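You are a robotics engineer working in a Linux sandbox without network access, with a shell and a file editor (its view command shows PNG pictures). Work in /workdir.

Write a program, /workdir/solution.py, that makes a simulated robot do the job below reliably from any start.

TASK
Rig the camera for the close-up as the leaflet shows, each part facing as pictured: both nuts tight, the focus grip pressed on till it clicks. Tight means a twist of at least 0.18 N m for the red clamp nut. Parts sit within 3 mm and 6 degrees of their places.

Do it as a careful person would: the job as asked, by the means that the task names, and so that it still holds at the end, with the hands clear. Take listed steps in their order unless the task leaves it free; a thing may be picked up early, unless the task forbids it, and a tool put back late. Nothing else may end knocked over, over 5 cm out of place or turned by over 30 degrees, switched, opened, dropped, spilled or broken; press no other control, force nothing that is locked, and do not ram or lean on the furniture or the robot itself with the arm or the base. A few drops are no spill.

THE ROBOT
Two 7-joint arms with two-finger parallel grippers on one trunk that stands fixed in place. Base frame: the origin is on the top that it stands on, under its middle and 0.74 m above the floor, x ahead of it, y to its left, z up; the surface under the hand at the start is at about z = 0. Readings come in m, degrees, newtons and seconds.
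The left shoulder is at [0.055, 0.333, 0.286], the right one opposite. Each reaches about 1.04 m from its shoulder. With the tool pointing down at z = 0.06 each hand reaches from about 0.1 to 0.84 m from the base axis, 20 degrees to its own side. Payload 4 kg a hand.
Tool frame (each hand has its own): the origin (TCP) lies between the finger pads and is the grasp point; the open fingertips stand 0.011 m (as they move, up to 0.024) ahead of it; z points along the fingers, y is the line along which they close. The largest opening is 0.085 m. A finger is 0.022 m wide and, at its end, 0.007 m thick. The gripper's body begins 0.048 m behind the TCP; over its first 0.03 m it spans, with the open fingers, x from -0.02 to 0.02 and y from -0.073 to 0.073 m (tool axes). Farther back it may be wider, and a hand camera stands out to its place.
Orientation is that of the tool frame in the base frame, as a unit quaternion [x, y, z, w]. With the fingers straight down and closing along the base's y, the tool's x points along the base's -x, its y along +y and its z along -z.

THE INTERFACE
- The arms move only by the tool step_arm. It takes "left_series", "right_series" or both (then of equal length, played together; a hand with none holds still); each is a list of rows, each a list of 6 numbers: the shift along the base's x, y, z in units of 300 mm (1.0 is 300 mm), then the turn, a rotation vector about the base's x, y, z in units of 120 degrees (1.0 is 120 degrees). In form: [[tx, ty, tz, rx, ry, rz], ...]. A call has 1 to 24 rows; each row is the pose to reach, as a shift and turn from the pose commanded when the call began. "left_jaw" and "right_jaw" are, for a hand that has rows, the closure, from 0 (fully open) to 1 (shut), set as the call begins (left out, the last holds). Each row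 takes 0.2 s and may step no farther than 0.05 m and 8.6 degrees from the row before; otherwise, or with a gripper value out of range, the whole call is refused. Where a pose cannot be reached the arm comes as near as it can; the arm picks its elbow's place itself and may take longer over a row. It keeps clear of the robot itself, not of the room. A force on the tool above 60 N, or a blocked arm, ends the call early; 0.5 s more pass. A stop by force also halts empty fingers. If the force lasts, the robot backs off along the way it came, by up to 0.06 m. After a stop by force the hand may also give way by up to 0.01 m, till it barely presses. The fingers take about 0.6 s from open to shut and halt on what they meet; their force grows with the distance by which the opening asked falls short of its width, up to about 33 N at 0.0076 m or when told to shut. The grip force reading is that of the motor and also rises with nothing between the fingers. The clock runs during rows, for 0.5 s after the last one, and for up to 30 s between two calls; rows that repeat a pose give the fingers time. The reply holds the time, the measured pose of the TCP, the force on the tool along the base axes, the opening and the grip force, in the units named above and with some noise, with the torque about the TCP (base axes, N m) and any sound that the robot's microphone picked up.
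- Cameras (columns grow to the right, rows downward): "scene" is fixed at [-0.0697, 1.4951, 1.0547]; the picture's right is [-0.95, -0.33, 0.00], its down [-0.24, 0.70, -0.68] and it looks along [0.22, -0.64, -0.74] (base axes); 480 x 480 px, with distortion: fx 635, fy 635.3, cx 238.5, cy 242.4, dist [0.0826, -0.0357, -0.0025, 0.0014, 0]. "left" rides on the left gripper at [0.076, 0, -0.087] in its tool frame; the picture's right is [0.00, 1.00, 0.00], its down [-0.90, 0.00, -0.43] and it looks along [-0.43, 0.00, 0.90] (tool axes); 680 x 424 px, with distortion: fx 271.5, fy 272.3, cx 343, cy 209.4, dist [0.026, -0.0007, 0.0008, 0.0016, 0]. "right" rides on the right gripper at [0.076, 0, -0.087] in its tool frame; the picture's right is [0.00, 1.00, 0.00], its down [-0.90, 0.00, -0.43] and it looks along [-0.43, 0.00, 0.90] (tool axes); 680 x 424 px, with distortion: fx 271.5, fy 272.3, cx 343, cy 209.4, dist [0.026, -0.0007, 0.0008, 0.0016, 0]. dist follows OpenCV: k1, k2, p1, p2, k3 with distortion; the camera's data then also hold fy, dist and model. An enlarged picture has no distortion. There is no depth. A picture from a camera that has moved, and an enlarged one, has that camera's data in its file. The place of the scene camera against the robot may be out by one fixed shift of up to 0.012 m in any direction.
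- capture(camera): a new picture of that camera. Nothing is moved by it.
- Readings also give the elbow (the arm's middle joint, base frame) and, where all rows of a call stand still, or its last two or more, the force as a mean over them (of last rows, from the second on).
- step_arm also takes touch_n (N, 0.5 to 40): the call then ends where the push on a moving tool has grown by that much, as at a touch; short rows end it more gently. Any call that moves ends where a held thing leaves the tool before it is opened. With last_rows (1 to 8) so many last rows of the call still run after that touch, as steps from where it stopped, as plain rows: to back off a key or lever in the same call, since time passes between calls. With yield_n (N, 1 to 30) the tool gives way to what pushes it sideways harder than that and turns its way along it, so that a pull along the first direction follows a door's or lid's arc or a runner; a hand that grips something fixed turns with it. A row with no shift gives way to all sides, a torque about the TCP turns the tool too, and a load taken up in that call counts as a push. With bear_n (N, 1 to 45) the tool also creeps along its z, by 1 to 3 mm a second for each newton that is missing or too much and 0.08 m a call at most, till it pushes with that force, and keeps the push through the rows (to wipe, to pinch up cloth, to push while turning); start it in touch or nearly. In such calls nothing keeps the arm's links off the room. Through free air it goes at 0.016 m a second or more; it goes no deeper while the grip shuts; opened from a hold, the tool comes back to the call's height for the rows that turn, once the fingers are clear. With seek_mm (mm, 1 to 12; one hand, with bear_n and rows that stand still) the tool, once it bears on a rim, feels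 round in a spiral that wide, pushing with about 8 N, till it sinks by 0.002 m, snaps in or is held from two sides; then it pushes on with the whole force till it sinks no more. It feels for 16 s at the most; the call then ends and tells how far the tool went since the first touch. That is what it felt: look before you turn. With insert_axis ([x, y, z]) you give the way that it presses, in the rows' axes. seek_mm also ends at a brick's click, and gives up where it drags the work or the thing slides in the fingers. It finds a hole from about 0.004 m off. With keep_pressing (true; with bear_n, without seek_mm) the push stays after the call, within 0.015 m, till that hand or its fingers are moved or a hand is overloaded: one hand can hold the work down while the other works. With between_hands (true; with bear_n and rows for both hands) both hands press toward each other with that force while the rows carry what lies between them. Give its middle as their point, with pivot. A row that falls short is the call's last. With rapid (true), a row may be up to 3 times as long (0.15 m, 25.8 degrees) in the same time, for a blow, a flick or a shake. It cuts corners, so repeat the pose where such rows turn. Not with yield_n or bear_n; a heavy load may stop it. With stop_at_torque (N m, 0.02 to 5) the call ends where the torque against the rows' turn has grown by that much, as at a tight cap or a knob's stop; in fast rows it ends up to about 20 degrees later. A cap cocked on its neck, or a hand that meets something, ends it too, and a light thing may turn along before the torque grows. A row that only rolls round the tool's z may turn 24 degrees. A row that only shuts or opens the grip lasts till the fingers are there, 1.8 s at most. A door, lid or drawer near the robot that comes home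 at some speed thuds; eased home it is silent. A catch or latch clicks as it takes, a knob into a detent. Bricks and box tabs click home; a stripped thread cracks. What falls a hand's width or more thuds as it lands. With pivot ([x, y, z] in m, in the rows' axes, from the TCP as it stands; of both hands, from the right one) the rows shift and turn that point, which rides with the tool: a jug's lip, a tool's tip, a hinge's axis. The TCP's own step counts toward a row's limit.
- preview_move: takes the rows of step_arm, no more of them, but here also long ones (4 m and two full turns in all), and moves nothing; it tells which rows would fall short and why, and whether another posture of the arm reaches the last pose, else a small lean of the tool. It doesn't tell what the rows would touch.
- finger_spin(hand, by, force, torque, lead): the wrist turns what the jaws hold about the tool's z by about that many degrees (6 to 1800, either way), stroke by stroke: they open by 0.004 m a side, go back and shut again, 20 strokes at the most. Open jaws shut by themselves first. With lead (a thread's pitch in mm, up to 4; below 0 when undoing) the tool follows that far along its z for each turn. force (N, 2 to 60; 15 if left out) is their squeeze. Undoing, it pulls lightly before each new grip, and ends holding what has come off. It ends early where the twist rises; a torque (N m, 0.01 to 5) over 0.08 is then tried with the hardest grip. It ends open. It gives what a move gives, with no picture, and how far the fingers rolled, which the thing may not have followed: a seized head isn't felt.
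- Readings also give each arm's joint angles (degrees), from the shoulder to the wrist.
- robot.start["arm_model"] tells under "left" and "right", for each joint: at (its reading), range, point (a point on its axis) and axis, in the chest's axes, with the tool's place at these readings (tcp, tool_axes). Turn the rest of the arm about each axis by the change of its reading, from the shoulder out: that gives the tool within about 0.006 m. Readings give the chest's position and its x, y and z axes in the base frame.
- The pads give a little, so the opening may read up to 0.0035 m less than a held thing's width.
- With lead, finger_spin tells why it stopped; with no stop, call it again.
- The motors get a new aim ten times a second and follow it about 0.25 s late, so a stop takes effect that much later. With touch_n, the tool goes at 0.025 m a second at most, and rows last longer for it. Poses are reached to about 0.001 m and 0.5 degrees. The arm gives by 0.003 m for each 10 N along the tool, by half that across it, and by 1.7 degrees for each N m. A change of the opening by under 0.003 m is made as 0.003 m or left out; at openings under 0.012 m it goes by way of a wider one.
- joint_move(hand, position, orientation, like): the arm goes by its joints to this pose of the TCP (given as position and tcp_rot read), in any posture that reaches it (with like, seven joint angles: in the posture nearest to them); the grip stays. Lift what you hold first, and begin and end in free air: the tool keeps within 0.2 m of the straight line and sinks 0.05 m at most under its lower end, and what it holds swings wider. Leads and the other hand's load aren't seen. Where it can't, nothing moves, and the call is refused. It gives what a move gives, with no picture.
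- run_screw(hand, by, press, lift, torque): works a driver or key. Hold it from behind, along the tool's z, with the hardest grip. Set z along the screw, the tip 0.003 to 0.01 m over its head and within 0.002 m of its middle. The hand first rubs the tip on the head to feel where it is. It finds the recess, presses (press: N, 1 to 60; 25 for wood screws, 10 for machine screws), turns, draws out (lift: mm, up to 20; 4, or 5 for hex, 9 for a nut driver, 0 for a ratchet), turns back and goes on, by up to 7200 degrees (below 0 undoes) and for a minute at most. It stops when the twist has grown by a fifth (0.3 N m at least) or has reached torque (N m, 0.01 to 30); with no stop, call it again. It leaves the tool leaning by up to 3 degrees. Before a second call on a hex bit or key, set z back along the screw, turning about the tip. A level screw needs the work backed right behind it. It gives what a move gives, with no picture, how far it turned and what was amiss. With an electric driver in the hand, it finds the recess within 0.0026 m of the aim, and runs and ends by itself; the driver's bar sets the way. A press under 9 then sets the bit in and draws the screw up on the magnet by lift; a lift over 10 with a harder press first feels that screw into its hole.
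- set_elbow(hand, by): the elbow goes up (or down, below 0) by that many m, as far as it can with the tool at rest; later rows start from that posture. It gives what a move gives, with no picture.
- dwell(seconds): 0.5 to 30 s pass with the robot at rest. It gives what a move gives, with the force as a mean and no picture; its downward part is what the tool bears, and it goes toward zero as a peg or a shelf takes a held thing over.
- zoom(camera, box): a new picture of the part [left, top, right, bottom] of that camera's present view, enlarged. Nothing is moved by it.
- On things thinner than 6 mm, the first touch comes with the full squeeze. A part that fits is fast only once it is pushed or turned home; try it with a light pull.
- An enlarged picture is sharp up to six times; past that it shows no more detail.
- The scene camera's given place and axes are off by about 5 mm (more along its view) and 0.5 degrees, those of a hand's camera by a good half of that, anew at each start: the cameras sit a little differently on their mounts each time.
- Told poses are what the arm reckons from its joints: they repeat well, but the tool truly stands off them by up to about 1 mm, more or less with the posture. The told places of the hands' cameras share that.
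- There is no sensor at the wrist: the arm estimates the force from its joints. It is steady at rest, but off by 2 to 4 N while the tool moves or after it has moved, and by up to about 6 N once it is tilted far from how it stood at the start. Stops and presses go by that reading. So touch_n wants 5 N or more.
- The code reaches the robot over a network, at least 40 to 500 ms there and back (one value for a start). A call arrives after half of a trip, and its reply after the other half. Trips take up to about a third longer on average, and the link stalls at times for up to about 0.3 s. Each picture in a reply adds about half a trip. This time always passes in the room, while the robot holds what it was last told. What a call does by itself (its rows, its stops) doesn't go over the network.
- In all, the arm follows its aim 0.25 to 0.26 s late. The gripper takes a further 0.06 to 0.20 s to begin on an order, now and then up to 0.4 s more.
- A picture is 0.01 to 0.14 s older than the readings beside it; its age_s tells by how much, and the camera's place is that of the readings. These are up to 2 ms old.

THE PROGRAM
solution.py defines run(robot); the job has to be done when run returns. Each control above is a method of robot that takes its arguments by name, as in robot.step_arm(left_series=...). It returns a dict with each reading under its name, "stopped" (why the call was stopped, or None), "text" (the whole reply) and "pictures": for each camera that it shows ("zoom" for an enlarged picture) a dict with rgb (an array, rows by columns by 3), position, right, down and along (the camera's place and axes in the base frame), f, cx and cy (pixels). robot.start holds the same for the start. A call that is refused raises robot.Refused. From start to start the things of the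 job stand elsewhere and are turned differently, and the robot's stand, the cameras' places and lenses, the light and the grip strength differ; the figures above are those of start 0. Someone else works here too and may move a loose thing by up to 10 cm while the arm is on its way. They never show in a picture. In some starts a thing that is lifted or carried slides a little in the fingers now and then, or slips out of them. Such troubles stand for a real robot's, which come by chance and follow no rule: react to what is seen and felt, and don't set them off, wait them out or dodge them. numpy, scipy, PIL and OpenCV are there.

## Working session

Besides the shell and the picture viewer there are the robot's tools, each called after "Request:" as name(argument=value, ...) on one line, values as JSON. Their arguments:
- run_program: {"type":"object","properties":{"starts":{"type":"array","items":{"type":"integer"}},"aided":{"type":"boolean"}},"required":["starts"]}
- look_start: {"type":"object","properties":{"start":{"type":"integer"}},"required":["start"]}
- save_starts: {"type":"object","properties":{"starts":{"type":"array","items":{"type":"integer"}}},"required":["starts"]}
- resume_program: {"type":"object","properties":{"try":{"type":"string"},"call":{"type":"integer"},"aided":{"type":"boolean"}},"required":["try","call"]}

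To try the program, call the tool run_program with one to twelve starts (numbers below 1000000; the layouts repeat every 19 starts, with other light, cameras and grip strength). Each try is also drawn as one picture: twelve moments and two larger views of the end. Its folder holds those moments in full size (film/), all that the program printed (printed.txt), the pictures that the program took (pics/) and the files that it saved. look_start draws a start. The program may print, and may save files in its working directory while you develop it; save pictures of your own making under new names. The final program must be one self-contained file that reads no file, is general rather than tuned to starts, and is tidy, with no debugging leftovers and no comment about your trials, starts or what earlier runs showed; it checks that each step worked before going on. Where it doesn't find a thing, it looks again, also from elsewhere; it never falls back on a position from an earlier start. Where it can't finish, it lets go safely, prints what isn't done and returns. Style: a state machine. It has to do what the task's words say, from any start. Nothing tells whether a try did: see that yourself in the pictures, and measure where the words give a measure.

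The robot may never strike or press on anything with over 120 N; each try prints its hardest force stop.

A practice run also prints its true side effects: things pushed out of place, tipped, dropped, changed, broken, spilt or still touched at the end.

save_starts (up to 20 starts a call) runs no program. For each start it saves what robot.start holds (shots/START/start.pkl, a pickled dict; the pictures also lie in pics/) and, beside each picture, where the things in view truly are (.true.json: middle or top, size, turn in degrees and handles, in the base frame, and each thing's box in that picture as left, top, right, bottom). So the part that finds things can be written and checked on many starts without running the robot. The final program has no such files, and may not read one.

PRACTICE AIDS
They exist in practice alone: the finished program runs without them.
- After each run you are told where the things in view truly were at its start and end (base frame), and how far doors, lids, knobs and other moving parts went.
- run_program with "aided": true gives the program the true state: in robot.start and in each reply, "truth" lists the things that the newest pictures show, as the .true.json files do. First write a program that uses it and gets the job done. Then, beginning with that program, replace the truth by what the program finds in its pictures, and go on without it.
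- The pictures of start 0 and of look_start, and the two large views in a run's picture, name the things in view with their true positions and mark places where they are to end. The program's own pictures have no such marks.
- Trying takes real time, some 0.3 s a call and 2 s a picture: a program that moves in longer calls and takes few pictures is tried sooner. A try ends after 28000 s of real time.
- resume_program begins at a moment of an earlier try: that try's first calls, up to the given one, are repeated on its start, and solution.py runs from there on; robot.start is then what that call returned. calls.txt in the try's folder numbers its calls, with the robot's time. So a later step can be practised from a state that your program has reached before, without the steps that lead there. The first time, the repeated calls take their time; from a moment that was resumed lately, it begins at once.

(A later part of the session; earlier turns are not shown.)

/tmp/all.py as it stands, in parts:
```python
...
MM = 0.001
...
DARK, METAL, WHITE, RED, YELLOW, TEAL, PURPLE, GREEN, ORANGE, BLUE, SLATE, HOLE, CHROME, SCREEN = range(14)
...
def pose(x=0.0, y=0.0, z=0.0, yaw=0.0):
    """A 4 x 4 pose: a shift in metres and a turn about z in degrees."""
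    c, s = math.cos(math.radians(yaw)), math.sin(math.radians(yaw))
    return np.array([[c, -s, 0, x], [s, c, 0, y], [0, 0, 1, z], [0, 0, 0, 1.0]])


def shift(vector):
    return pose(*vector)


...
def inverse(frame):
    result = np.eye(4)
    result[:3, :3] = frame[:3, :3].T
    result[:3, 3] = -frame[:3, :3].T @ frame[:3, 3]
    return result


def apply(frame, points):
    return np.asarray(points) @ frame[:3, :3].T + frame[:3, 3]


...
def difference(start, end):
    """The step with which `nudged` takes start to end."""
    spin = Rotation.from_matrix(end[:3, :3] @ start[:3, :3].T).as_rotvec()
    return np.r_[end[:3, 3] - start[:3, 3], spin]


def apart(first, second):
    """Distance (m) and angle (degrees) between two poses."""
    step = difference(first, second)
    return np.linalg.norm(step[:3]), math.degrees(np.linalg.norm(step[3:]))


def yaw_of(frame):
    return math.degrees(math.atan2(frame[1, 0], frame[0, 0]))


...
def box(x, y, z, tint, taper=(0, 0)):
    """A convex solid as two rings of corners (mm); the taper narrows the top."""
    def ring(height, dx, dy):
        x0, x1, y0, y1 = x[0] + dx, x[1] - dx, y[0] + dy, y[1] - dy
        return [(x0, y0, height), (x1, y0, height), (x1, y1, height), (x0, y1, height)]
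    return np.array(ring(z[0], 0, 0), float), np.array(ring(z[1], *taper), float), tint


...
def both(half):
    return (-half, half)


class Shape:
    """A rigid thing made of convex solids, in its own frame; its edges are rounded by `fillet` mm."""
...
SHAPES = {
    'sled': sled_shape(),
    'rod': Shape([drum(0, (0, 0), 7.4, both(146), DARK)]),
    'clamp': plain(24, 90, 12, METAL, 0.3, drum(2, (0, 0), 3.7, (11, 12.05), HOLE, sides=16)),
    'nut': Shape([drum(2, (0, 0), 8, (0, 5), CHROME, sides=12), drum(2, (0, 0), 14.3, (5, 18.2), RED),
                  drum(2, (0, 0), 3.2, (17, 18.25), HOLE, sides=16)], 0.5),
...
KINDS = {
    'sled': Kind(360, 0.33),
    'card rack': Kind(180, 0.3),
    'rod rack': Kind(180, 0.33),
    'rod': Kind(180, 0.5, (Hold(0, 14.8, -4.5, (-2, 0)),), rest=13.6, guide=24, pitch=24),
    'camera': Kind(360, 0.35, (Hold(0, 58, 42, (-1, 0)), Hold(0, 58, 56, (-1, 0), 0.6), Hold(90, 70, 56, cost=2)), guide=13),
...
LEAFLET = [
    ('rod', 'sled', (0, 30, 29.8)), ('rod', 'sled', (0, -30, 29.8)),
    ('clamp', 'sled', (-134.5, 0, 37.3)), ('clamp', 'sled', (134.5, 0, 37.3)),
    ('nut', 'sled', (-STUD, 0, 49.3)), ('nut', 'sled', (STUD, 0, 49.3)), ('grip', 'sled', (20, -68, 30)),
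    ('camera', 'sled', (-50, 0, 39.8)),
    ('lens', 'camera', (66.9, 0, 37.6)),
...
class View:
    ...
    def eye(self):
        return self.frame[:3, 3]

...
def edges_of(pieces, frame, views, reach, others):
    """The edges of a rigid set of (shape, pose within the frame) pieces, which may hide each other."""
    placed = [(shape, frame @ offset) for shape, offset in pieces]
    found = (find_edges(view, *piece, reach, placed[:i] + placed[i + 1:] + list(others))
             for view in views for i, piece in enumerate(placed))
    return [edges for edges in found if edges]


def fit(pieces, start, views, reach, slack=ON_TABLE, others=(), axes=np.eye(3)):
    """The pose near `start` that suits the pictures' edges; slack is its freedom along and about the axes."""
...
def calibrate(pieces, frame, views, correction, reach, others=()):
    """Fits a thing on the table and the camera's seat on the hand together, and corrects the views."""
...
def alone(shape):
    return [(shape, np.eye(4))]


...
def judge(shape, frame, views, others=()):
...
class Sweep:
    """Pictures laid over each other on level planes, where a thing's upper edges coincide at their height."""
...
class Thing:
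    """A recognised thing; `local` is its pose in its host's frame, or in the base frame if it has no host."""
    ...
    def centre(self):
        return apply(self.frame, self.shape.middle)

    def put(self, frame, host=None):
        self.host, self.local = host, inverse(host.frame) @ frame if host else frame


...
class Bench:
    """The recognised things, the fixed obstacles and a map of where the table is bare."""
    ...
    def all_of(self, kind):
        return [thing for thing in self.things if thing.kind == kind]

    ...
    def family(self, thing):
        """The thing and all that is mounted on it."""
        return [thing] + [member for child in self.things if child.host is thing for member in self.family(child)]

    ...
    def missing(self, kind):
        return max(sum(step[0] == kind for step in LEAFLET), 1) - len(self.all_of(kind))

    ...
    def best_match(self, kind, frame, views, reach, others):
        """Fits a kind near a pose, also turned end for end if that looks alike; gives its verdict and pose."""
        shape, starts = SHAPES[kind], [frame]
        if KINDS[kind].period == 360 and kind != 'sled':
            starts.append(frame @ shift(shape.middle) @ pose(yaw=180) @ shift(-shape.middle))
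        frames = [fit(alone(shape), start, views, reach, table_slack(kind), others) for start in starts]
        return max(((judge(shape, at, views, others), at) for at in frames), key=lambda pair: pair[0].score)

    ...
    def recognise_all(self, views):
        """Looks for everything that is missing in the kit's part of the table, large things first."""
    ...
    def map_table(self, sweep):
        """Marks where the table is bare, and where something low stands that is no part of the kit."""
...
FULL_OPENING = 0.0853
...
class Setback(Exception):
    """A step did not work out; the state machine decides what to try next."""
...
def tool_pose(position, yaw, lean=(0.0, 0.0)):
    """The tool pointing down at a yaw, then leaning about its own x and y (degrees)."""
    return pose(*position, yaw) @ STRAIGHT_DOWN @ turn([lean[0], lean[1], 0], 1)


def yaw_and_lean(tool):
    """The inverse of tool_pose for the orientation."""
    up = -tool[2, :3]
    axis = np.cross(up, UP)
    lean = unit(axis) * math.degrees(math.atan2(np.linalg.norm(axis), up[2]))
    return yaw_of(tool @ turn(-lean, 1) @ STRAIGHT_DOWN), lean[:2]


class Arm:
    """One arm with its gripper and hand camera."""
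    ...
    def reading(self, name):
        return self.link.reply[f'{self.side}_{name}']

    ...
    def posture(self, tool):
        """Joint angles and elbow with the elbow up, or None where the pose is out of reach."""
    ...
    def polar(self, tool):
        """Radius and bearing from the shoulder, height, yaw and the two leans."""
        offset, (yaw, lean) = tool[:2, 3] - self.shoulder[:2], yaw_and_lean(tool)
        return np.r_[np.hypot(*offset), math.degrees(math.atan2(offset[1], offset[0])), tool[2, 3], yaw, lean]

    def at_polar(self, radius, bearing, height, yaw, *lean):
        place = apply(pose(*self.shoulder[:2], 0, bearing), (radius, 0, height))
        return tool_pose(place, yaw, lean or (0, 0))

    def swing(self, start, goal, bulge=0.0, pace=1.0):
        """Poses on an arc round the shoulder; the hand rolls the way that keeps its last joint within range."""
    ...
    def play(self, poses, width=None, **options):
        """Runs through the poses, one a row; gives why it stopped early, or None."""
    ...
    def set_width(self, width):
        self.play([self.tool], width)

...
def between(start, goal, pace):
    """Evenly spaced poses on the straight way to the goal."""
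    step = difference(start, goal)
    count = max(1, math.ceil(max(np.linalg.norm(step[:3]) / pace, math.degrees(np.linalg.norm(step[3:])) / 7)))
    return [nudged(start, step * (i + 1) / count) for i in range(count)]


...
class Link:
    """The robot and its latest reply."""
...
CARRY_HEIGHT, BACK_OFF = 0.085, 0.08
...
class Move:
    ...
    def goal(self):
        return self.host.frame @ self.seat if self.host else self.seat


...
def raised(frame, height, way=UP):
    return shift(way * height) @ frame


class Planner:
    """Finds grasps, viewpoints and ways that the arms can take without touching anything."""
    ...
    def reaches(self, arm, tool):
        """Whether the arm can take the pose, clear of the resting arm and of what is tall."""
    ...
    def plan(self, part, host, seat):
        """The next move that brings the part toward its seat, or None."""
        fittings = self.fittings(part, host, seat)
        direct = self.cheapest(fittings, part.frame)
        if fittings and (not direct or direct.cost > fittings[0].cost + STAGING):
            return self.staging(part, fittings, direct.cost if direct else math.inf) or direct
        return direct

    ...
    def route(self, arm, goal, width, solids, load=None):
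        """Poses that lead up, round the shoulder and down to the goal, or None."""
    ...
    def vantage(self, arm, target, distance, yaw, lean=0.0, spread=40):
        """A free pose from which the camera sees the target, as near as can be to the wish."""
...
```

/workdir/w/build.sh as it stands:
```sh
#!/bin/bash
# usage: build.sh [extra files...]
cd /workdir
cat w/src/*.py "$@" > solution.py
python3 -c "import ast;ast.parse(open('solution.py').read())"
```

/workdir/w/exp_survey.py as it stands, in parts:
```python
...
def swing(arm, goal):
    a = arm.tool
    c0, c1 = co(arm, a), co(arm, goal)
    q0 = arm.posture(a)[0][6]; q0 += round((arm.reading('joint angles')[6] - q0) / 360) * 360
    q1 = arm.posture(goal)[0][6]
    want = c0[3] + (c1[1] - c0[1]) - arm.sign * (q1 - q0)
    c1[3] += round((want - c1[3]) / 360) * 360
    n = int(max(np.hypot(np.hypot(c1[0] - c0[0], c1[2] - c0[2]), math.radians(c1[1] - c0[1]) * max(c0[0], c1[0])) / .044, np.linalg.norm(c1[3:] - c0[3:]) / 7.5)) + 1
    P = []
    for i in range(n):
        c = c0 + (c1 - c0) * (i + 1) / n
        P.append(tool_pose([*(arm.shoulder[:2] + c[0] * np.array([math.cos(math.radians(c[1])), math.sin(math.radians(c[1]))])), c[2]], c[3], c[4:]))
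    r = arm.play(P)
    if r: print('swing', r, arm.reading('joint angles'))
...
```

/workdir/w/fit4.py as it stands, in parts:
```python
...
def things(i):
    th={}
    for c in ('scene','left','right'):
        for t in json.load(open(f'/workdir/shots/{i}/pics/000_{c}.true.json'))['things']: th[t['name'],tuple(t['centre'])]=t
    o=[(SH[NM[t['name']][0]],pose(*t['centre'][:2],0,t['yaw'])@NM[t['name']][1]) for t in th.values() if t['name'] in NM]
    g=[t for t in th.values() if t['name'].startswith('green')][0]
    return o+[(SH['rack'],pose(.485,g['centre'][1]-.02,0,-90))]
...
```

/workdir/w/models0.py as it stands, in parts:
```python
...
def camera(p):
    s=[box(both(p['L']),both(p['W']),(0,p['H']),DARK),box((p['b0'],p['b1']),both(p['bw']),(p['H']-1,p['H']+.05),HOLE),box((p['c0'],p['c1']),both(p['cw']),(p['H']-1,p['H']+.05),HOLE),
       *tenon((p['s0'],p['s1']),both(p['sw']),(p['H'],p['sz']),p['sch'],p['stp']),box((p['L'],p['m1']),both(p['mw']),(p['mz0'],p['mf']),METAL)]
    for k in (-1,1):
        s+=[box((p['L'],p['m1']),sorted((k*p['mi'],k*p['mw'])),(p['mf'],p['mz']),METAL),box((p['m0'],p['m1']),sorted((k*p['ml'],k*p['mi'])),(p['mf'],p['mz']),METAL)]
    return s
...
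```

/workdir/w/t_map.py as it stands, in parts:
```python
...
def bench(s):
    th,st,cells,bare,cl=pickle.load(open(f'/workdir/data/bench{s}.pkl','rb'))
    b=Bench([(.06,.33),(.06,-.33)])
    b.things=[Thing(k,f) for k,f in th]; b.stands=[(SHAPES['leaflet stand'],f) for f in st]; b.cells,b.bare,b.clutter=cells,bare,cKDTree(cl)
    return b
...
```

```bash
cd /workdir; cat > w/src/70_pilot.py <<'EOF'


# ---------------------------------------------------------------- moving and measuring

SURVEY_HEIGHT = 0.36
FIRST_STOPS = ((0.3, 60, 0), (0.55, 35, 12), (0.3, 10, 0), (0.55, -2, 12), (0.3, -35, 0))
MORE_STOPS = ((0.56, -35, 15), (0.68, -55, 25), (0.45, -68, 0), (0.53, 70, 12), (0.3, 100, 0))
ASSEMBLY_SLACK = np.r_[1.5 * MM, 1.5 * MM, 0.5 * MM, np.radians([0.15, 0.15, 0.6])]
SEATED_SLACK = np.r_[0.8 * MM, 0.8 * MM, 3 * MM, np.radians([1.5, 1.5, 1.5])]
GRIPPED_SLACK = np.r_[2 * MM, 0.5 * MM, 0.4 * MM, np.radians([0.3, 0.7, 0.5])]
CARRIED_SLACK = np.r_[2 * MM, 0.5 * MM, 2 * MM, np.radians([0.3, 4, 0.5])]


class Pilot:
    """Moves one arm at a time while the other rests, and measures things with its camera."""

    def __init__(self, robot):
        self.link = Link(robot)
        self.arms = [Arm(self.link, side) for side in ('left', 'right')]
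        self.arm = self.arms[0]
        self.bench = Bench([arm.shoulder for arm in self.arms])
        self.planner = Planner(self.bench, self.arms)
        self.part, self.held = None, None

    def follow(self, poses, width=None, **options):
        stopped = self.arm.play(poses, width, **options)
        if stopped:
            raise Setback(f'the {self.arm.side} arm stopped: {stopped}')

    def travel(self, goal, width=None):
        """Goes to the goal by a free way, with whatever the hand holds."""
        load = None if self.held is None else (self.part.shape, self.held)
        solids = self.bench.solids(self.part) if load else self.bench.solids()
        poses = self.planner.route(self.arm, goal, width or self.arm.width, solids, load)
        if not poses:
            raise Setback('there is no free way')
        self.follow(poses, width)

    def settle(self, goal):
        """Makes up what the arm fell short of a pose."""
        for _ in range(3):
            self.follow(between(self.arm.tool, goal, 0.03))
            distance, angle = apart(self.arm.tool, goal)
            if distance < 0.25 * MM and angle < 0.2:
                return

    def rest_pose(self, arm):
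        """Folded and high: the left arm turned aside, the right one no farther than the kit needs."""
        if arm.side == 'left':
            return arm.at_polar(0.3, 100, SURVEY_HEIGHT, 280)
        aside = self.bench.sled.frame[1, 3] - 0.62 - arm.shoulder[1]
        bearing = math.degrees(math.asin(np.clip(aside / 0.27, -0.87, 0.77)))
        return arm.at_polar(0.27, bearing, SURVEY_HEIGHT, bearing + 180)

    def park(self):
        self.travel(self.planner.rests[self.arm], FULL_OPENING)

    def use(self, arm):
        if arm is not self.arm:
            self.park()
            self.arm = arm

    def fold(self):
        """Raises both hands and draws the right one in, before anything is known of the table."""
        for self.arm in self.arms[::-1]:
            place = self.arm.polar(self.arm.tool)
            place[2] = SURVEY_HEIGHT
            self.follow(between(self.arm.tool, self.arm.at_polar(*place), 0.04), FULL_OPENING)
            if self.arm.side == 'right':
                self.follow(between(self.arm.tool, self.arm.at_polar(0.27, *place[1:]), 0.04))
            self.planner.rests[self.arm] = self.arm.tool

    def make_room(self):
        """Turns the right arm out of the kit's part of the table."""
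        left, right = self.arms
        self.arm = right
        self.follow(right.swing(right.tool, self.rest_pose(right)))
        self.arm = left
        self.planner.rests = {arm: self.rest_pose(arm) for arm in self.arms}

    def look(self, points=None, margin=0.012):
        view = self.arm.look(points, margin)
        view.blockers += self.bench.robot
        return view

    def look_at(self, thing, margin=0.012):
        return self.look(apply(thing.frame, thing.shape.corners), margin)

    def tour(self, stops, turned=0):
        """Whole pictures from high stops (radius, bearing, lean) of the left arm that lie over the kit."""
        self.use(self.arms[0])
        views = []
        for radius, bearing, lean in stops:
            tool = self.arm.at_polar(radius, bearing, SURVEY_HEIGHT + 0.01, bearing + 180 + turned, 0, lean)
            over_kit = all(-0.4 < tool[1, 3] - sled.frame[1, 3] < 0.5 for sled in self.bench.all_of('sled'))
            if over_kit and self.planner.reaches(self.arm, tool):
                self.travel(tool, FULL_OPENING)
                views.append(self.look())
        return views

    def circle(self, target, distance, turns, points=None, lean=0.0):
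        """Pictures of a place with the hand turned by each of the angles from its middle roll."""
        bearing, views = self.arm.polar(shift(target))[1], []
        for angle in turns:
            tool = self.planner.vantage(self.arm, target, distance, bearing + 180 + angle, lean)
            if tool is not None:
                self.travel(tool, FULL_OPENING)
                views.append(self.look(points))
        return views

    def calibrate_on(self, thing, earlier=()):
        """Finds how the camera sits on the hand, from pictures all round a thing."""
        top = max(apply(member.frame, member.shape.corners)[:, 2].max() for member in self.bench.family(thing))
        points = thing.centre + np.clip(apply(thing.frame, thing.shape.corners) - thing.centre, -0.08, 0.08)
        views = self.circle(thing.centre, top - thing.centre[2] + 0.06, (-135, -45, 45, 135), points)
        views += self.circle(thing.centre, top - thing.centre[2] + 0.17, (90, -90), points)
        if len(views) >= 3:
            frame, self.arm.correction = calibrate(
                self.bench.pieces(thing), thing.frame, views + list(earlier), self.arm.correction, 8 * MM,
                self.bench.solids(*self.bench.family(thing)))
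            thing.put(frame, thing.host)
            self.arm.calibrated = thing is self.bench.sled

    def load(self):
        return [] if self.held is None else [(self.part.shape, self.arm.tool @ self.held)]

    def measure_assembly(self, views, reach, *without):
        """Fits the sled with all that is mounted on it; gives the share of its edges that were found."""
        sled = self.bench.sled
        members = [member for member in self.bench.family(sled) if member not in without]
        pieces = [(member.shape, inverse(sled.frame) @ member.frame) for member in members]
        carried = [] if self.held is None else [self.part]
        others = self.bench.solids(*members, *carried) + self.load()
        sled.put(fit(pieces, sled.frame, views, reach, ASSEMBLY_SLACK, others))
        found = edges_of(pieces, sled.frame, views, MM, others)
        return np.concatenate([edges.matched for edges in found]).mean() if found else 0.0

    def measure_load(self, view, reach, slack):
        """Fits the held part; gives its pose in the tool's frame and the verdict on that."""
        tool, shape, others = self.arm.tool, self.part.shape, self.bench.solids(self.part)
        frame = fit(alone(shape), tool @ self.held, [view], reach, slack, others, tool[:3, :3])
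        return inverse(tool) @ frame, judge(shape, frame, [view], others)

    def look_at_load(self):
        points = apply(self.arm.tool @ self.held, self.part.shape.corners)
        return self.look(np.clip(points, *(self.arm.tool[:3, 3] + side for side in both(0.09))))
EOF
cat > w/src/80_job.py <<'EOF'


# ---------------------------------------------------------------- the job

HOSTS = {host for _, host, _ in LEAFLET}
TOUCH = 7.0


class Job(Pilot):
    """The state machine; each state is a method that returns the next state."""

    def __init__(self, robot):
        super().__init__(robot)
        self.fitted = {}
        self.step, self.move = None, None
        self.examined = set()
        self.setbacks = {}
        self.attempts = 0

    def run(self):
        state = self.survey
        while state:
            try:
                state = state()
            except Setback as setback:
                print(f'{state.__name__}: {setback}')
                self.setbacks[self.step] = self.setbacks.get(self.step, 0) + 1
                state = self.recover if self.setbacks[self.step] < 4 else None

    def survey(self):
        self.fold()
        views = self.tour(FIRST_STOPS)
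        shape = SHAPES['sled']
        guess = Sweep(views, (0.2, -0.1), (0.5, 0.8), 0.17).search(shape, np.eye(4), 360, 1)[0][1]
        frame, self.arm.correction = calibrate(alone(shape), guess, views, self.arm.correction, 8 * MM)
        if judge(shape, frame, views).score < KINDS['sled'].proof:
            raise Setback('the sled is not in sight')
        self.bench.things.append(Thing('sled', frame))
        self.make_room()
        views += self.tour(MORE_STOPS)
        self.travel(tool_pose((frame[0, 3] + 0.05, frame[1, 3], SURVEY_HEIGHT), 180, (0, 30)))
        views.append(self.look())
        self.calibrate_on(self.bench.sled, views)
        self.bench.map_table(self.bench.recognise_all(views))
        return self.choose

    def choose(self):
        self.step = next((step for step in range(len(LEAFLET)) if step not in self.fitted), None)
        if self.step is None:
            return self.finish
        kind, host, place = LEAFLET[self.step]
        parts = [part for part in self.bench.all_of(kind) if part not in self.fitted.values()]
        if not parts:
            return self.search
        host, seat = self.bench.all_of(host)[0], shift(np.array(place) * MM)
        moves = [move for move in (self.planner.plan(part, host, seat) for part in parts) if move]
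        if not moves:
            raise Setback(f'no hand can take the {kind}')
        self.move = min(moves, key=lambda move: move.cost)
        self.part = self.move.part
        self.use(self.move.arm)
        if not self.arm.calibrated:
            self.calibrate_on(self.bench.sled if self.move.host else self.part)
        return self.inspect

    def search(self):
        views = self.tour(FIRST_STOPS + MORE_STOPS, 60)
        self.bench.recognise_all(views)
        if self.bench.missing(LEAFLET[self.step][0]):
            raise Setback(f'the {LEAFLET[self.step][0]} is not in sight')
        return self.choose

    def inspect(self):
        move, part, views = self.move, self.part, []
        hover = raised(part.frame @ move.grasp.tool, BACK_OFF, move.entry.way)
        if KINDS[part.kind].period:
            roll = self.arm.posture(hover)[0][6] * self.arm.sign
            side = self.planner.vantage(self.arm, part.centre, 0.11, yaw_and_lean(hover)[0] + math.copysign(90, roll))
            if side is not None:
                self.travel(side, FULL_OPENING)
                views.append(self.look_at(part, 0.02))
        self.travel(hover, move.entry.opening)
        views.append(self.look_at(part, 0.02))
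        verdict, frame = self.bench.best_match(part.kind, part.frame, views, 8 * MM, self.bench.solids(part))
        note('inspect', verdict, apart(frame, part.frame), frame[:3, 3])
        if verdict.score < 0.3:
            self.bench.things.remove(part)
            raise Setback(f'the {part.kind} is not where it was')
        turned = apart(frame, part.frame)[1]
        part.put(frame)
        entry = self.planner.entry(self.arm, part, frame, move.grasp)
        if turned > 30 or not entry:
            return self.choose
        move.entry = entry
        return self.grasp

    def grasp(self):
        move, arm = self.move, self.arm
        tool = self.part.frame @ move.grasp.tool
        self.follow(between(arm.tool, raised(tool, BACK_OFF - 0.01, move.entry.way), 0.03), move.entry.opening)
        self.follow(between(arm.tool, tool, 0.005), touch_n=TOUCH)
        note('at grasp', difference(arm.tool, tool) * 1e3)
        arm.set_width(0)
        note('gripped', arm.width, arm.reading('grip_force'), difference(arm.tool, tool) * 1e3)
        if not -4.5 * MM < arm.width - move.grasp.width < 1.5 * MM or arm.width < MM:
            raise Setback(f'the fingers did not close on the {self.part.kind}')
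        self.held = inverse(move.grasp.tool)
        held, verdict = self.measure_load(self.look_at_load(), 3 * MM, GRIPPED_SLACK)
        note('in hand', verdict, difference(self.held, held) * 1e3)
        self.held = held
        top = raised(arm.tool, move.entry.straight)
        self.follow(between(arm.tool, top, 0.008) + between(top, raised(top, BACK_OFF / 2, move.entry.way), 0.02))
        self.attempts = 0
        return self.carry

    def seat_tool(self, height):
        """The tool's pose that holds the part this high over its goal."""
        return raised(self.move.goal, height) @ inverse(self.held)

    def mouth(self):
        return KINDS[self.part.kind].guide * MM if self.move.host else 0.0

    def carry(self):
        self.travel(self.seat_tool(self.mouth() + 0.02))
        return self.align

    def align(self):
        for height, reach in ((0.02, 5 * MM), (0.005, 2 * MM)):
            self.settle(self.seat_tool(self.mouth() + height))
            held, verdict = self.measure_load(self.look_at_load(), reach, CARRIED_SLACK)
            note('carried', verdict, difference(self.held, held) * 1e3, self.arm.width)
            if apart(held, self.held)[0] > MM or apart(held, self.held)[1] > 1.5:
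                self.held = held
            if self.move.host:
                before = self.bench.sled.frame
                points = self.move.goal[:3, 3] + np.array([both(0.06), both(0.06), (-0.02, 0.03)]).T
                share = self.measure_assembly([self.look(apply(self.move.goal, SURROUNDS))], reach)
                note('assembly', share, difference(before, self.bench.sled.frame) * 1e3)
        self.settle(self.seat_tool(self.mouth() + 0.004))
        return self.insert

    def insert(self):
        traits, mouth = KINDS[self.part.kind], self.mouth()
        drop = traits.drop * MM if self.move.host else 0.0
        entered = self.seat_tool(max(mouth - 0.006, drop))
        poses = between(self.arm.tool, entered, 0.0015) + between(entered, self.seat_tool(drop), 0.003)
        stopped = self.arm.play(poses, touch_n=TOUCH)
        left = self.arm.tool[2, 3] - self.seat_tool(drop)[2, 3]
        note('inserted', stopped, difference(self.seat_tool(drop), self.arm.tool) * 1e3, self.arm.reading('wrist_force'))
        if self.move.host and self.part.kind in ('nut', 'grip'):
            return self.tighten if self.part.kind == 'nut' else self.press
        if left < 1.8 * MM:
            return self.release
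        self.attempts += 1
        self.follow(between(self.arm.tool, self.seat_tool(mouth + 0.02), 0.01))
        if self.attempts > 2:
            raise Setback(f'the {self.part.kind} does not go in')
        return self.align

    def tighten(self):
        for _ in range(6):
            reply = self.link.call('finger_spin', hand=self.arm.side, by=720, torque=0.26, lead=1.5)
            note('spin', reply['stopped'], difference(self.seat_tool(0), self.arm.tool) * 1e3, reply['text'])
            self.look(apply(self.move.goal, SURROUNDS))
            if reply['stopped']:
                break
        return self.release

    def press(self):
        stopped = self.arm.play(between(self.arm.tool, self.seat_tool(-0.012), 0.001), touch_n=30)
        note('pressed', stopped, difference(self.seat_tool(0), self.arm.tool) * 1e3, self.link.reply['text'])
        self.follow([self.seat_tool(0)])
        return self.release

    def release(self):
        self.arm.set_width(self.move.exit.opening)
        self.part.put(self.move.goal, self.move.host)
        self.held = None
        self.follow(between(self.arm.tool, raised(self.arm.tool, BACK_OFF, self.move.exit.way), 0.015))
        return self.verify if self.move.host else self.choose

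    def verify(self):
        part, move = self.part, self.move
        views = [self.look_at(part, 0.04)]
        if part.kind in HOSTS or part.kind == 'rod':
            roll = self.arm.reading('joint angles')[6] * self.arm.sign
            side = self.planner.vantage(self.arm, part.centre, 0.11, yaw_and_lean(self.arm.tool)[0] + math.copysign(90, roll))
            if side is not None:
                self.travel(side, FULL_OPENING)
                views.append(self.look_at(part, 0.04))
        before = self.bench.sled.frame
        share = self.measure_assembly(views, 3 * MM, part)
        frame = fit(alone(part.shape), move.goal, views, 4 * MM, SEATED_SLACK, self.bench.solids(part))
        verdict = judge(part.shape, frame, views, self.bench.solids(part))
        note('verify', share, difference(before, self.bench.sled.frame) * 1e3, verdict, difference(move.seat, inverse(move.host.frame) @ frame) * 1e3)
        if part.kind in HOSTS:
            part.put(frame, move.host)
        self.fitted[self.step] = part
        return self.choose

    def recover(self):
        if self.held is not None:
            return None
        self.follow(between(self.arm.tool, raised(self.arm.tool, 0.06), 0.02), min(self.arm.width + 0.015, FULL_OPENING))
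        return self.choose

    def finish(self):
        self.park()
        return None


SURROUNDS = Shape([box(both(50), both(50), (-20, 25), DARK)]).corners


def run(robot):
    Job(robot).run()
EOF
cat > w/dbg.py <<'EOF'


# ---- development harness (not part of the final program)
import os, pickle, time, re, traceback
np.set_printoptions(precision=2, suppress=True, linewidth=200)
JOB = None
START = int(re.findall(r'start(\d+)', os.getcwd())[-1])
COUNT = dict(calls=0, looks=0)
def note(*a):
    def f(v):
        if isinstance(v, Verdict): return f'[e{v.edges:.2f} c{v.colours:.2f} x{v.extent:.1f} s{v.score:.2f}]'
        if isinstance(v, (float, np.floating)): return f'{v:.4f}'
        if isinstance(v, tuple): return '(' + ' '.join(f(x) for x in v) + ')'
        if isinstance(v, str): return ' | '.join(l for l in v.split('\n') if not re.match(r'(left_|right_|chest|time_s)', l))
        return str(v)
    print(f"   c{COUNT['calls']} v{COUNT['looks']}", *map(f, a), flush=True)
_call = Link.call
def call(self, name, **k):
    r = _call(self, name, **k); COUNT['calls'] += 1
    with open('log.txt', 'a') as f:
        t = ' | '.join(l for l in r['text'].split('\n') if not re.match(r'(left_|right_|chest|time_s)', l))
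        sd = JOB.arm.side
        f.write(f"{COUNT['calls']} t={self.reply['time_s']} {name} { {a: (len(b) if 'series' in a else b) for a, b in k.items()} } p={self.reply[sd+'_position']} F={self.reply[sd+'_wrist_force']} T={self.reply[sd+'_wrist_torque']} w={self.reply[sd+'_grip_width']} g={self.reply[sd+'_grip_force']} q={self.reply[sd+'_joint angles']} {t}\n")
    return r
Link.call = call
_look = Pilot.look
def look(self, *a, **k):
    v = _look(self, *a, **k); COUNT['looks'] += 1
    os.makedirs('my', exist_ok=True); n = f"my/{COUNT['looks']:03d}"
    cv2.imwrite(n + '.png', v.rgb[..., ::-1])
    th = self.bench.things
    pickle.dump((v.frame, v.f, v.centre, [self.arm.tool], dict(width=self.arm.width, side=self.arm.side, corr=self.arm.correction, held=self.held,
        part=th.index(self.part) if self.part in th else None, things=[(t.kind, t.frame, th.index(t.host) if t.host else None) for t in th],
        stands=[f for _, f in self.bench.stands], state=STATE[0], truth=self.link.reply.get('truth'))), open(n + '.pkl', 'wb'))
    return v
Pilot.look = look
STATE = ['']
def traced(name):
    f = getattr(Job, name)
    def g(self):
        STATE[0] = name
        if name == 'grasp' or name == 'inspect':
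            m = self.move
            if name == 'inspect': print(f"t={self.link.reply['time_s']:.0f} c{COUNT['calls']} v{COUNT['looks']} step {self.step} {m.part.kind} {m.arm.side} p{m.grasp.pitch} w{m.grasp.width*1e3:.0f} open {m.entry.opening*1e3:.0f}/{m.exit.opening*1e3:.0f} cost {m.cost:.1f} {'' if m.host else 'STAGE'}", flush=True)
        return f(self)
    g.__name__ = name
    setattr(Job, name, g)
for n in ('survey', 'choose', 'search', 'inspect', 'grasp', 'carry', 'align', 'insert', 'tighten', 'press', 'release', 'verify', 'recover', 'finish'):
    if hasattr(Job, n): traced(n)
_cal = Pilot.calibrate_on
def cal(self, thing, *a):
    _cal(self, thing, *a); note('calibrated', self.arm.side, thing.kind, difference(np.eye(4), self.arm.correction) * 1e3, thing.frame[:3, 3] * 1e3, yaw_of(thing.frame))
Pilot.calibrate_on = cal
def run(robot):
    global JOB, LEAFLET
    if START in STEPS: LEAFLET[:] = LEAFLET
    JOB = Job(robot)
    for s in range(len(LEAFLET)):
        if START in STEPS and s not in STEPS[START]: JOB.fitted[s] = None
    t = time.process_time()
    try: JOB.run()
    except Exception: traceback.print_exc(); print(traceback.format_exc())
    print('END', JOB.link.reply['time_s'], COUNT, 'cpu', round(time.process_time() - t), 'undone', [s for s in range(len(LEAFLET)) if s not in JOB.fitted])
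STEPS = {}
EOF
cat > /tmp/cfg.py <<'EOF'
STEPS = {9: range(0,7), 1: range(7,19)}
EOF
w/build.sh w/dbg.py /tmp/cfg.py
```

```text
(no output)
```

Request:
run_program(starts=[9,1], aided=true)

```text
start 9: the program ran to its end; ended at 637 s after 253 calls; force stops 0; side effects: none; picture: runs/015_start9/film.png
truly, at the start (base frame, m): camera sled middle [0.343, 0.071, 0.032], turned -88.0 degrees; carbon rod middle [0.453, 0.06, 0.013], turned -90.0 degrees; rod clamp middle [0.174, -0.058, 0.006], turned -162.0 degrees; carbon rod middle [0.498, 0.06, 0.013], turned -90.0 degrees; rod clamp middle [0.3, -0.281, 0.006], turned 155.0 degrees; film camera middle [0.132, 0.198, 0.041], turned -48.0 degrees; macro lens middle [0.335, 0.393, 0.025], turned -150.0 degrees; filter hood middle [0.549, 0.329, 0.039], turned 97.0 degrees; orange lens filter middle [0.485, -0.14, 0.047], turned -90.0 degrees; green lens filter middle [0.485, -0.18, 0.047], turned -90.0 degrees; memory cartridge middle [0.485, -0.26, 0.022], turned -90.0 degrees; camera battery middle [0.443, 0.288, 0.025], turned 150.0 degrees; accessory bar middle [0.307, -0.161, 0.013], turned -83.0 degrees; little monitor middle [0.196, 0.055, 0.026], turned -129.0 degrees; camera microphone middle [0.093, -0.102, 0.021], turned -118.0 degrees; camera floodlight middle [0.395, -0.309, 0.023], turned -101.0 degrees
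truly, at the end (base frame, m): camera sled middle [0.343, 0.071, 0.032], turned -88.0 degrees; carbon rod middle [0.39, 0.073, 0.03], turned 92.0 degrees; rod clamp middle [0.356, 0.206, 0.043], turned -88.0 degrees; carbon rod middle [0.331, 0.07, 0.03], turned 92.0 degrees; rod clamp middle [0.366, -0.062, 0.043], turned -88.0 degrees; film camera middle [0.132, 0.198, 0.041], turned -48.0 degrees; macro lens middle [0.335, 0.393, 0.025], turned -150.0 degrees; filter hood middle [0.549, 0.329, 0.039], turned 97.0 degrees; orange lens filter middle [0.485, -0.14, 0.047], turned -90.0 degrees; green lens filter middle [0.485, -0.18, 0.047], turned -90.0 degrees; memory cartridge middle [0.485, -0.26, 0.022], turned -90.0 degrees; camera battery middle [0.443, 0.288, 0.025], turned 150.0 degrees; accessory bar middle [0.307, -0.161, 0.013], turned -83.0 degrees; little monitor middle [0.196, 0.055, 0.026], turned -129.0 degrees; camera microphone middle [0.093, -0.102, 0.021], turned -118.0 degrees; camera floodlight middle [0.395, -0.309, 0.023], turned -101.0 degrees
y 0.8303 [-0.05 -0.92 -0.11 -0.   -0.39 -0.48] [e0.78 c0.73 x1.0 s0.57] [ -0.05  -0.02   1.56   5.7  -15.89  -1.13]
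t=456 c195 v64 step 5 nut right p0 w29 open 47/37 cost 0.9 
   c197 v65 inspect [e0.84 c0.75 x1.0 s0.63] (0.0030 6.2095) [ 0.26  0.31 -0.  ]
   c199 v65 at grasp [-0.3  -0.53 -0.48 -4.42 -0.67 -0.41]
   c200 v65 gripped 0.0300 40.7000 [-0.2  -0.53 -0.08 -4.42 -0.67 -0.41]
   c201 v66 in hand [e0.85 c0.77 x1.0 s0.65] [ 0.38  0.33  0.02  0.08 -1.07 -0.24]
   c207 v67 carried [e0.85 c0.73 x1.0 s0.63] [-0.52 -0.44  0.32 -1.11 -3.97 -0.13] 0.0300
   c208 v68 assembly 0.7648 [ 0.44  1.2  -0.06 -0.35 -0.3   0.63]
   c212 v69 carried [e0.82 c0.73 x1.0 s0.60] [-0.33 -0.45  0.66 -0.83 -6.15 -0.24] 0.0300
   c213 v70 assembly 0.7328 [ 0.24  0.08  0.01 -0.66 -0.14 -0.37]
   c216 v70 inserted stopped in row 10 (right hand): the force on the tool changed by as much as was asked; the commanded pose now lies on the row's line, as far along as the tool got [ 0.33 -0.09  7.02  0.92 -0.2  -2.8 ] [-0.1, 1.5, 0.1]
   c217 v70 spin None [   1.83    1.71    8.42   -7.43    5.73 3132.46] fingers rolled: 720.0 | strokes: 5
   c219 v71 spin the grip shut on nothing [   1.53   -0.79   13.52    5.77   -2.69 -533.76] fingers rolled: 390.0 | strokes: 3 | stopped: the grip shut on nothing
   c223 v73 verify 0.7932 [-1.08  0.03  0.21 -0.61  0.04 -2.37] [e0.67 c0.73 x1.0 s0.50] [ 0.15  0.22  2.44 -7.24 -7.79 -1.99]
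t=585 c223 v73 step 6 grip right p0 w31 open 49/39 cost 0.8 
   c226 v74 inspect [e0.89 c0.93 x1.0 s0.77] (0.0034 0.3842) [ 0.12  0.11 -0.  ]
   c228 v74 at grasp [-0.06 -0.12  0.41  2.46 -1.36  4.79]
   c229 v74 gripped 0.0319 40.4000 [-0.06 -0.32  0.31  1.93  0.57  2.87]
   c230 v75 in hand [e0.96 c0.54 x1.0 s0.59] [-0.6   0.08  0.14 -0.13  2.64 -0.01]
   c236 v76 carried [e0.79 c0.57 x1.0 s0.50] [  0.09  -0.27   0.7   -0.19 134.29   0.25] 0.0319
   c237 v77 assembly 0.7412 [ 1.7  -0.7   0.01 -0.6   0.02  5.45]
   c241 v78 carried [e0.79 c0.49 x1.0 s0.46] [ 0.35 -0.   -0.26  0.13  4.03  0.16] 0.0319
   c242 v79 assembly 0.7436 [ 0.32  0.04  0.11 -0.59 -0.04  3.03]
   c246 v79 inserted None [ 0.14  0.01  2.62 -0.35 -5.86 -4.08] [0.6, -1.0, 4.8]
   c247 v79 pressed None [ 0.34 -0.19 -1.18 -5.76 -2.71  0.03] right joints allow a turn about the tool's z of: [290.0, -170.0] | heard: snap
   c251 v80 verify 0.7555 [-0.49 -0.02 -0.26 -0.85  0.06 -2.26] [e0.94 c0.65 x1.0 s0.64] [ 0.19 -0.15 -0.47 -5.34 -7.55  3.43]
END 636.9 {'calls': 253, 'looks': 80} cpu 50 undone []

start 1: the program ran to its end; ended at 257 s after 149 calls; force stops 0; side effects: closeup card is still touched; picture: runs/015_start1/film.png
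truly, at the start (base frame, m): camera sled middle [0.352, 0.06, 0.032], turned -90.0 degrees; carbon rod middle [0.453, 0.06, 0.013], turned -90.0 degrees; rod clamp middle [0.058, 0.102, 0.006], turned 39.0 degrees; carbon rod middle [0.498, 0.06, 0.013], turned -90.0 degrees; rod clamp middle [0.069, -0.096, 0.006], turned 170.0 degrees; film camera middle [0.181, 0.351, 0.041], turned -74.0 degrees; macro lens middle [0.293, 0.295, 0.029], turned -97.0 degrees; filter hood middle [0.405, 0.283, 0.039], turned -160.0 degrees; orange lens filter middle [0.485, -0.14, 0.047], turned -90.0 degrees; green lens filter middle [0.485, -0.18, 0.047], turned -90.0 degrees; memory cartridge middle [0.485, -0.26, 0.022], turned -90.0 degrees; camera battery middle [0.228, 0.233, 0.025], turned -4.0 degrees; accessory bar middle [0.3, -0.185, 0.013], turned -83.0 degrees; little monitor middle [0.17, 0.106, 0.026], turned -81.0 degrees; camera microphone middle [0.186, -0.12, 0.021], turned -155.0 degrees; camera floodlight middle [0.389, -0.287, 0.023], turned 12.0 degrees
truly, at the end (base frame, m): camera sled middle [0.352, 0.06, 0.032], turned -90.0 degrees; carbon rod middle [0.453, 0.06, 0.013], turned -90.0 degrees; rod clamp middle [0.058, 0.102, 0.006], turned 39.0 degrees; carbon rod middle [0.498, 0.06, 0.013], turned -90.0 degrees; rod clamp middle [0.069, -0.096, 0.006], turned 170.0 degrees; film camera middle [0.37, 0.105, 0.081], turned -90.0 degrees; macro lens middle [0.371, 0.043, 0.077], turned -90.0 degrees; filter hood middle [0.405, 0.283, 0.039], turned -160.0 degrees; orange lens filter middle [0.485, -0.14, 0.047], turned -90.0 degrees; green lens filter middle [0.485, -0.18, 0.047], turned -90.0 degrees; memory cartridge middle [0.37, 0.111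, 0.152], turned -90.0 degrees; camera battery middle [0.228, 0.233, 0.025], turned -4.0 degrees; accessory bar middle [0.3, -0.185, 0.013], turned -83.0 degrees; little monitor middle [0.17, 0.106, 0.026], turned -81.0 degrees; camera microphone middle [0.186, -0.12, 0.021], turned -155.0 degrees; camera floodlight middle [0.389, -0.287, 0.023], turned 12.0 degrees
[e0.89 c0.71 x1.0 s0.64] [-0.02  0.35  0.25 -0.04 -0.97 -1.19] 0.0480
   c87 v31 assembly 0.7315 [-0.04 -0.06 -0.16  0.34  0.14 -0.63]
   c92 v31 inserted None [ 0.35  0.2   0.47 -2.41 -1.53  2.39] [1.6, 0.4, -0.3]
   c95 v32 verify 0.8223 [ 0.2   0.09 -0.14 -0.01 -1.73  0.53] [e0.83 c0.74 x1.0 s0.62] [ -0.25   0.55  -1.05   0.8  -11.44   3.31]
t=185 c95 v32 step 9 cartridge left p12 w4 open 22/12 cost 0.7 
   c99 v34 inspect [e0.83 c0.77 x2.0 s0.66] (0.0016 3.4049) [ 0.48 -0.26  0.  ]
   c101 v34 at grasp [ 0.34 -0.38  0.38  0.03 -1.14  1.08]
   c102 v34 gripped 0.0041 23.9000 [ 0.54 -0.38  0.58  0.03 -1.14  1.08]
   c103 v35 in hand [e0.89 c0.98 x0.6 s0.76] [ 0.2   0.52 -0.01  0.18 -0.5   2.04]
   c108 v36 carried [e0.94 c0.92 x0.6 s0.76] [-0.18 -0.27  0.49 -0.14 14.5  -1.08] 0.0041
   c109 v37 assembly 0.7985 [ 0.19 -0.27  0.19 -2.27  0.04  2.85]
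   c113 v38 carried [e0.95 c0.92 x0.6 s0.77] [ 1.62 -0.51  0.46 -0.39 69.79 -2.07] 0.0041
   c114 v39 assembly 0.7898 [-0.22  0.11  0.12 -0.43  0.27  0.08]
   c118 v39 inserted stopped in row 13 (left hand): the force on the tool changed by as much as was asked; the commanded pose now lies on the row's line, as far along as the tool got [ 0.39 -0.48  5.81  2.8   3.13  2.14] [-0.1, -0.7, 1.5]
   c123 v40 carried [e0.92 c0.93 x0.6 s0.75] [ -1.06   0.23  -0.69   0.14 -67.17   0.94] 0.0041
   c124 v41 assembly 0.7421 [ 0.39 -0.17  0.15 -0.58 -0.18 -0.21]
   c128 v42 carried [e0.91 c0.92 x0.6 s0.73] [ -0.23  -0.29  -0.3   -0.15 -10.38  -1.17] 0.0041
   c129 v43 assembly 0.7828 [-0.13  0.08 -0.03 -0.04 -0.07  0.32]
   c133 v43 inserted stopped in row 13 (left hand): the force on the tool changed by as much as was asked; the commanded pose now lies on the row's line, as far along as the tool got [-0.55  0.6   5.73 -3.68  2.26 -7.68] [-1.0, -1.6, 3.2]
   c138 v44 carried [e0.93 c0.76 x0.7 s0.67] [ 0.    0.73 -0.15  2.59 -7.26  0.63] 0.0041
   c139 v45 assembly 0.7758 [ 0.16 -0.21 -0.04 -0.43 -0.03 -0.01]
   c143 v46 carried [e0.92 c0.93 x0.6 s0.75] [-0.46  0.07 -0.5  -0.01 -9.2   0.24] 0.0041
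   c144 v47 assembly 0.7742 [-0.26  0.04  0.21  0.13 -0.06 -0.4 ]
   c148 v47 inserted stopped in row 13 (left hand): the force on the tool changed by as much as was asked; the commanded pose now lies on the row's line, as far along as the tool got [ 0.14  0.02  5.48 -4.59 -5.79  4.69] [-0.3, -0.2, 2.7]
insert: the cartridge does not go in
END 256.8 {'calls': 149, 'looks': 47} cpu 32 undone [9, 10, 11, 12, 13, 14, 15, 16, 17, 18]
```

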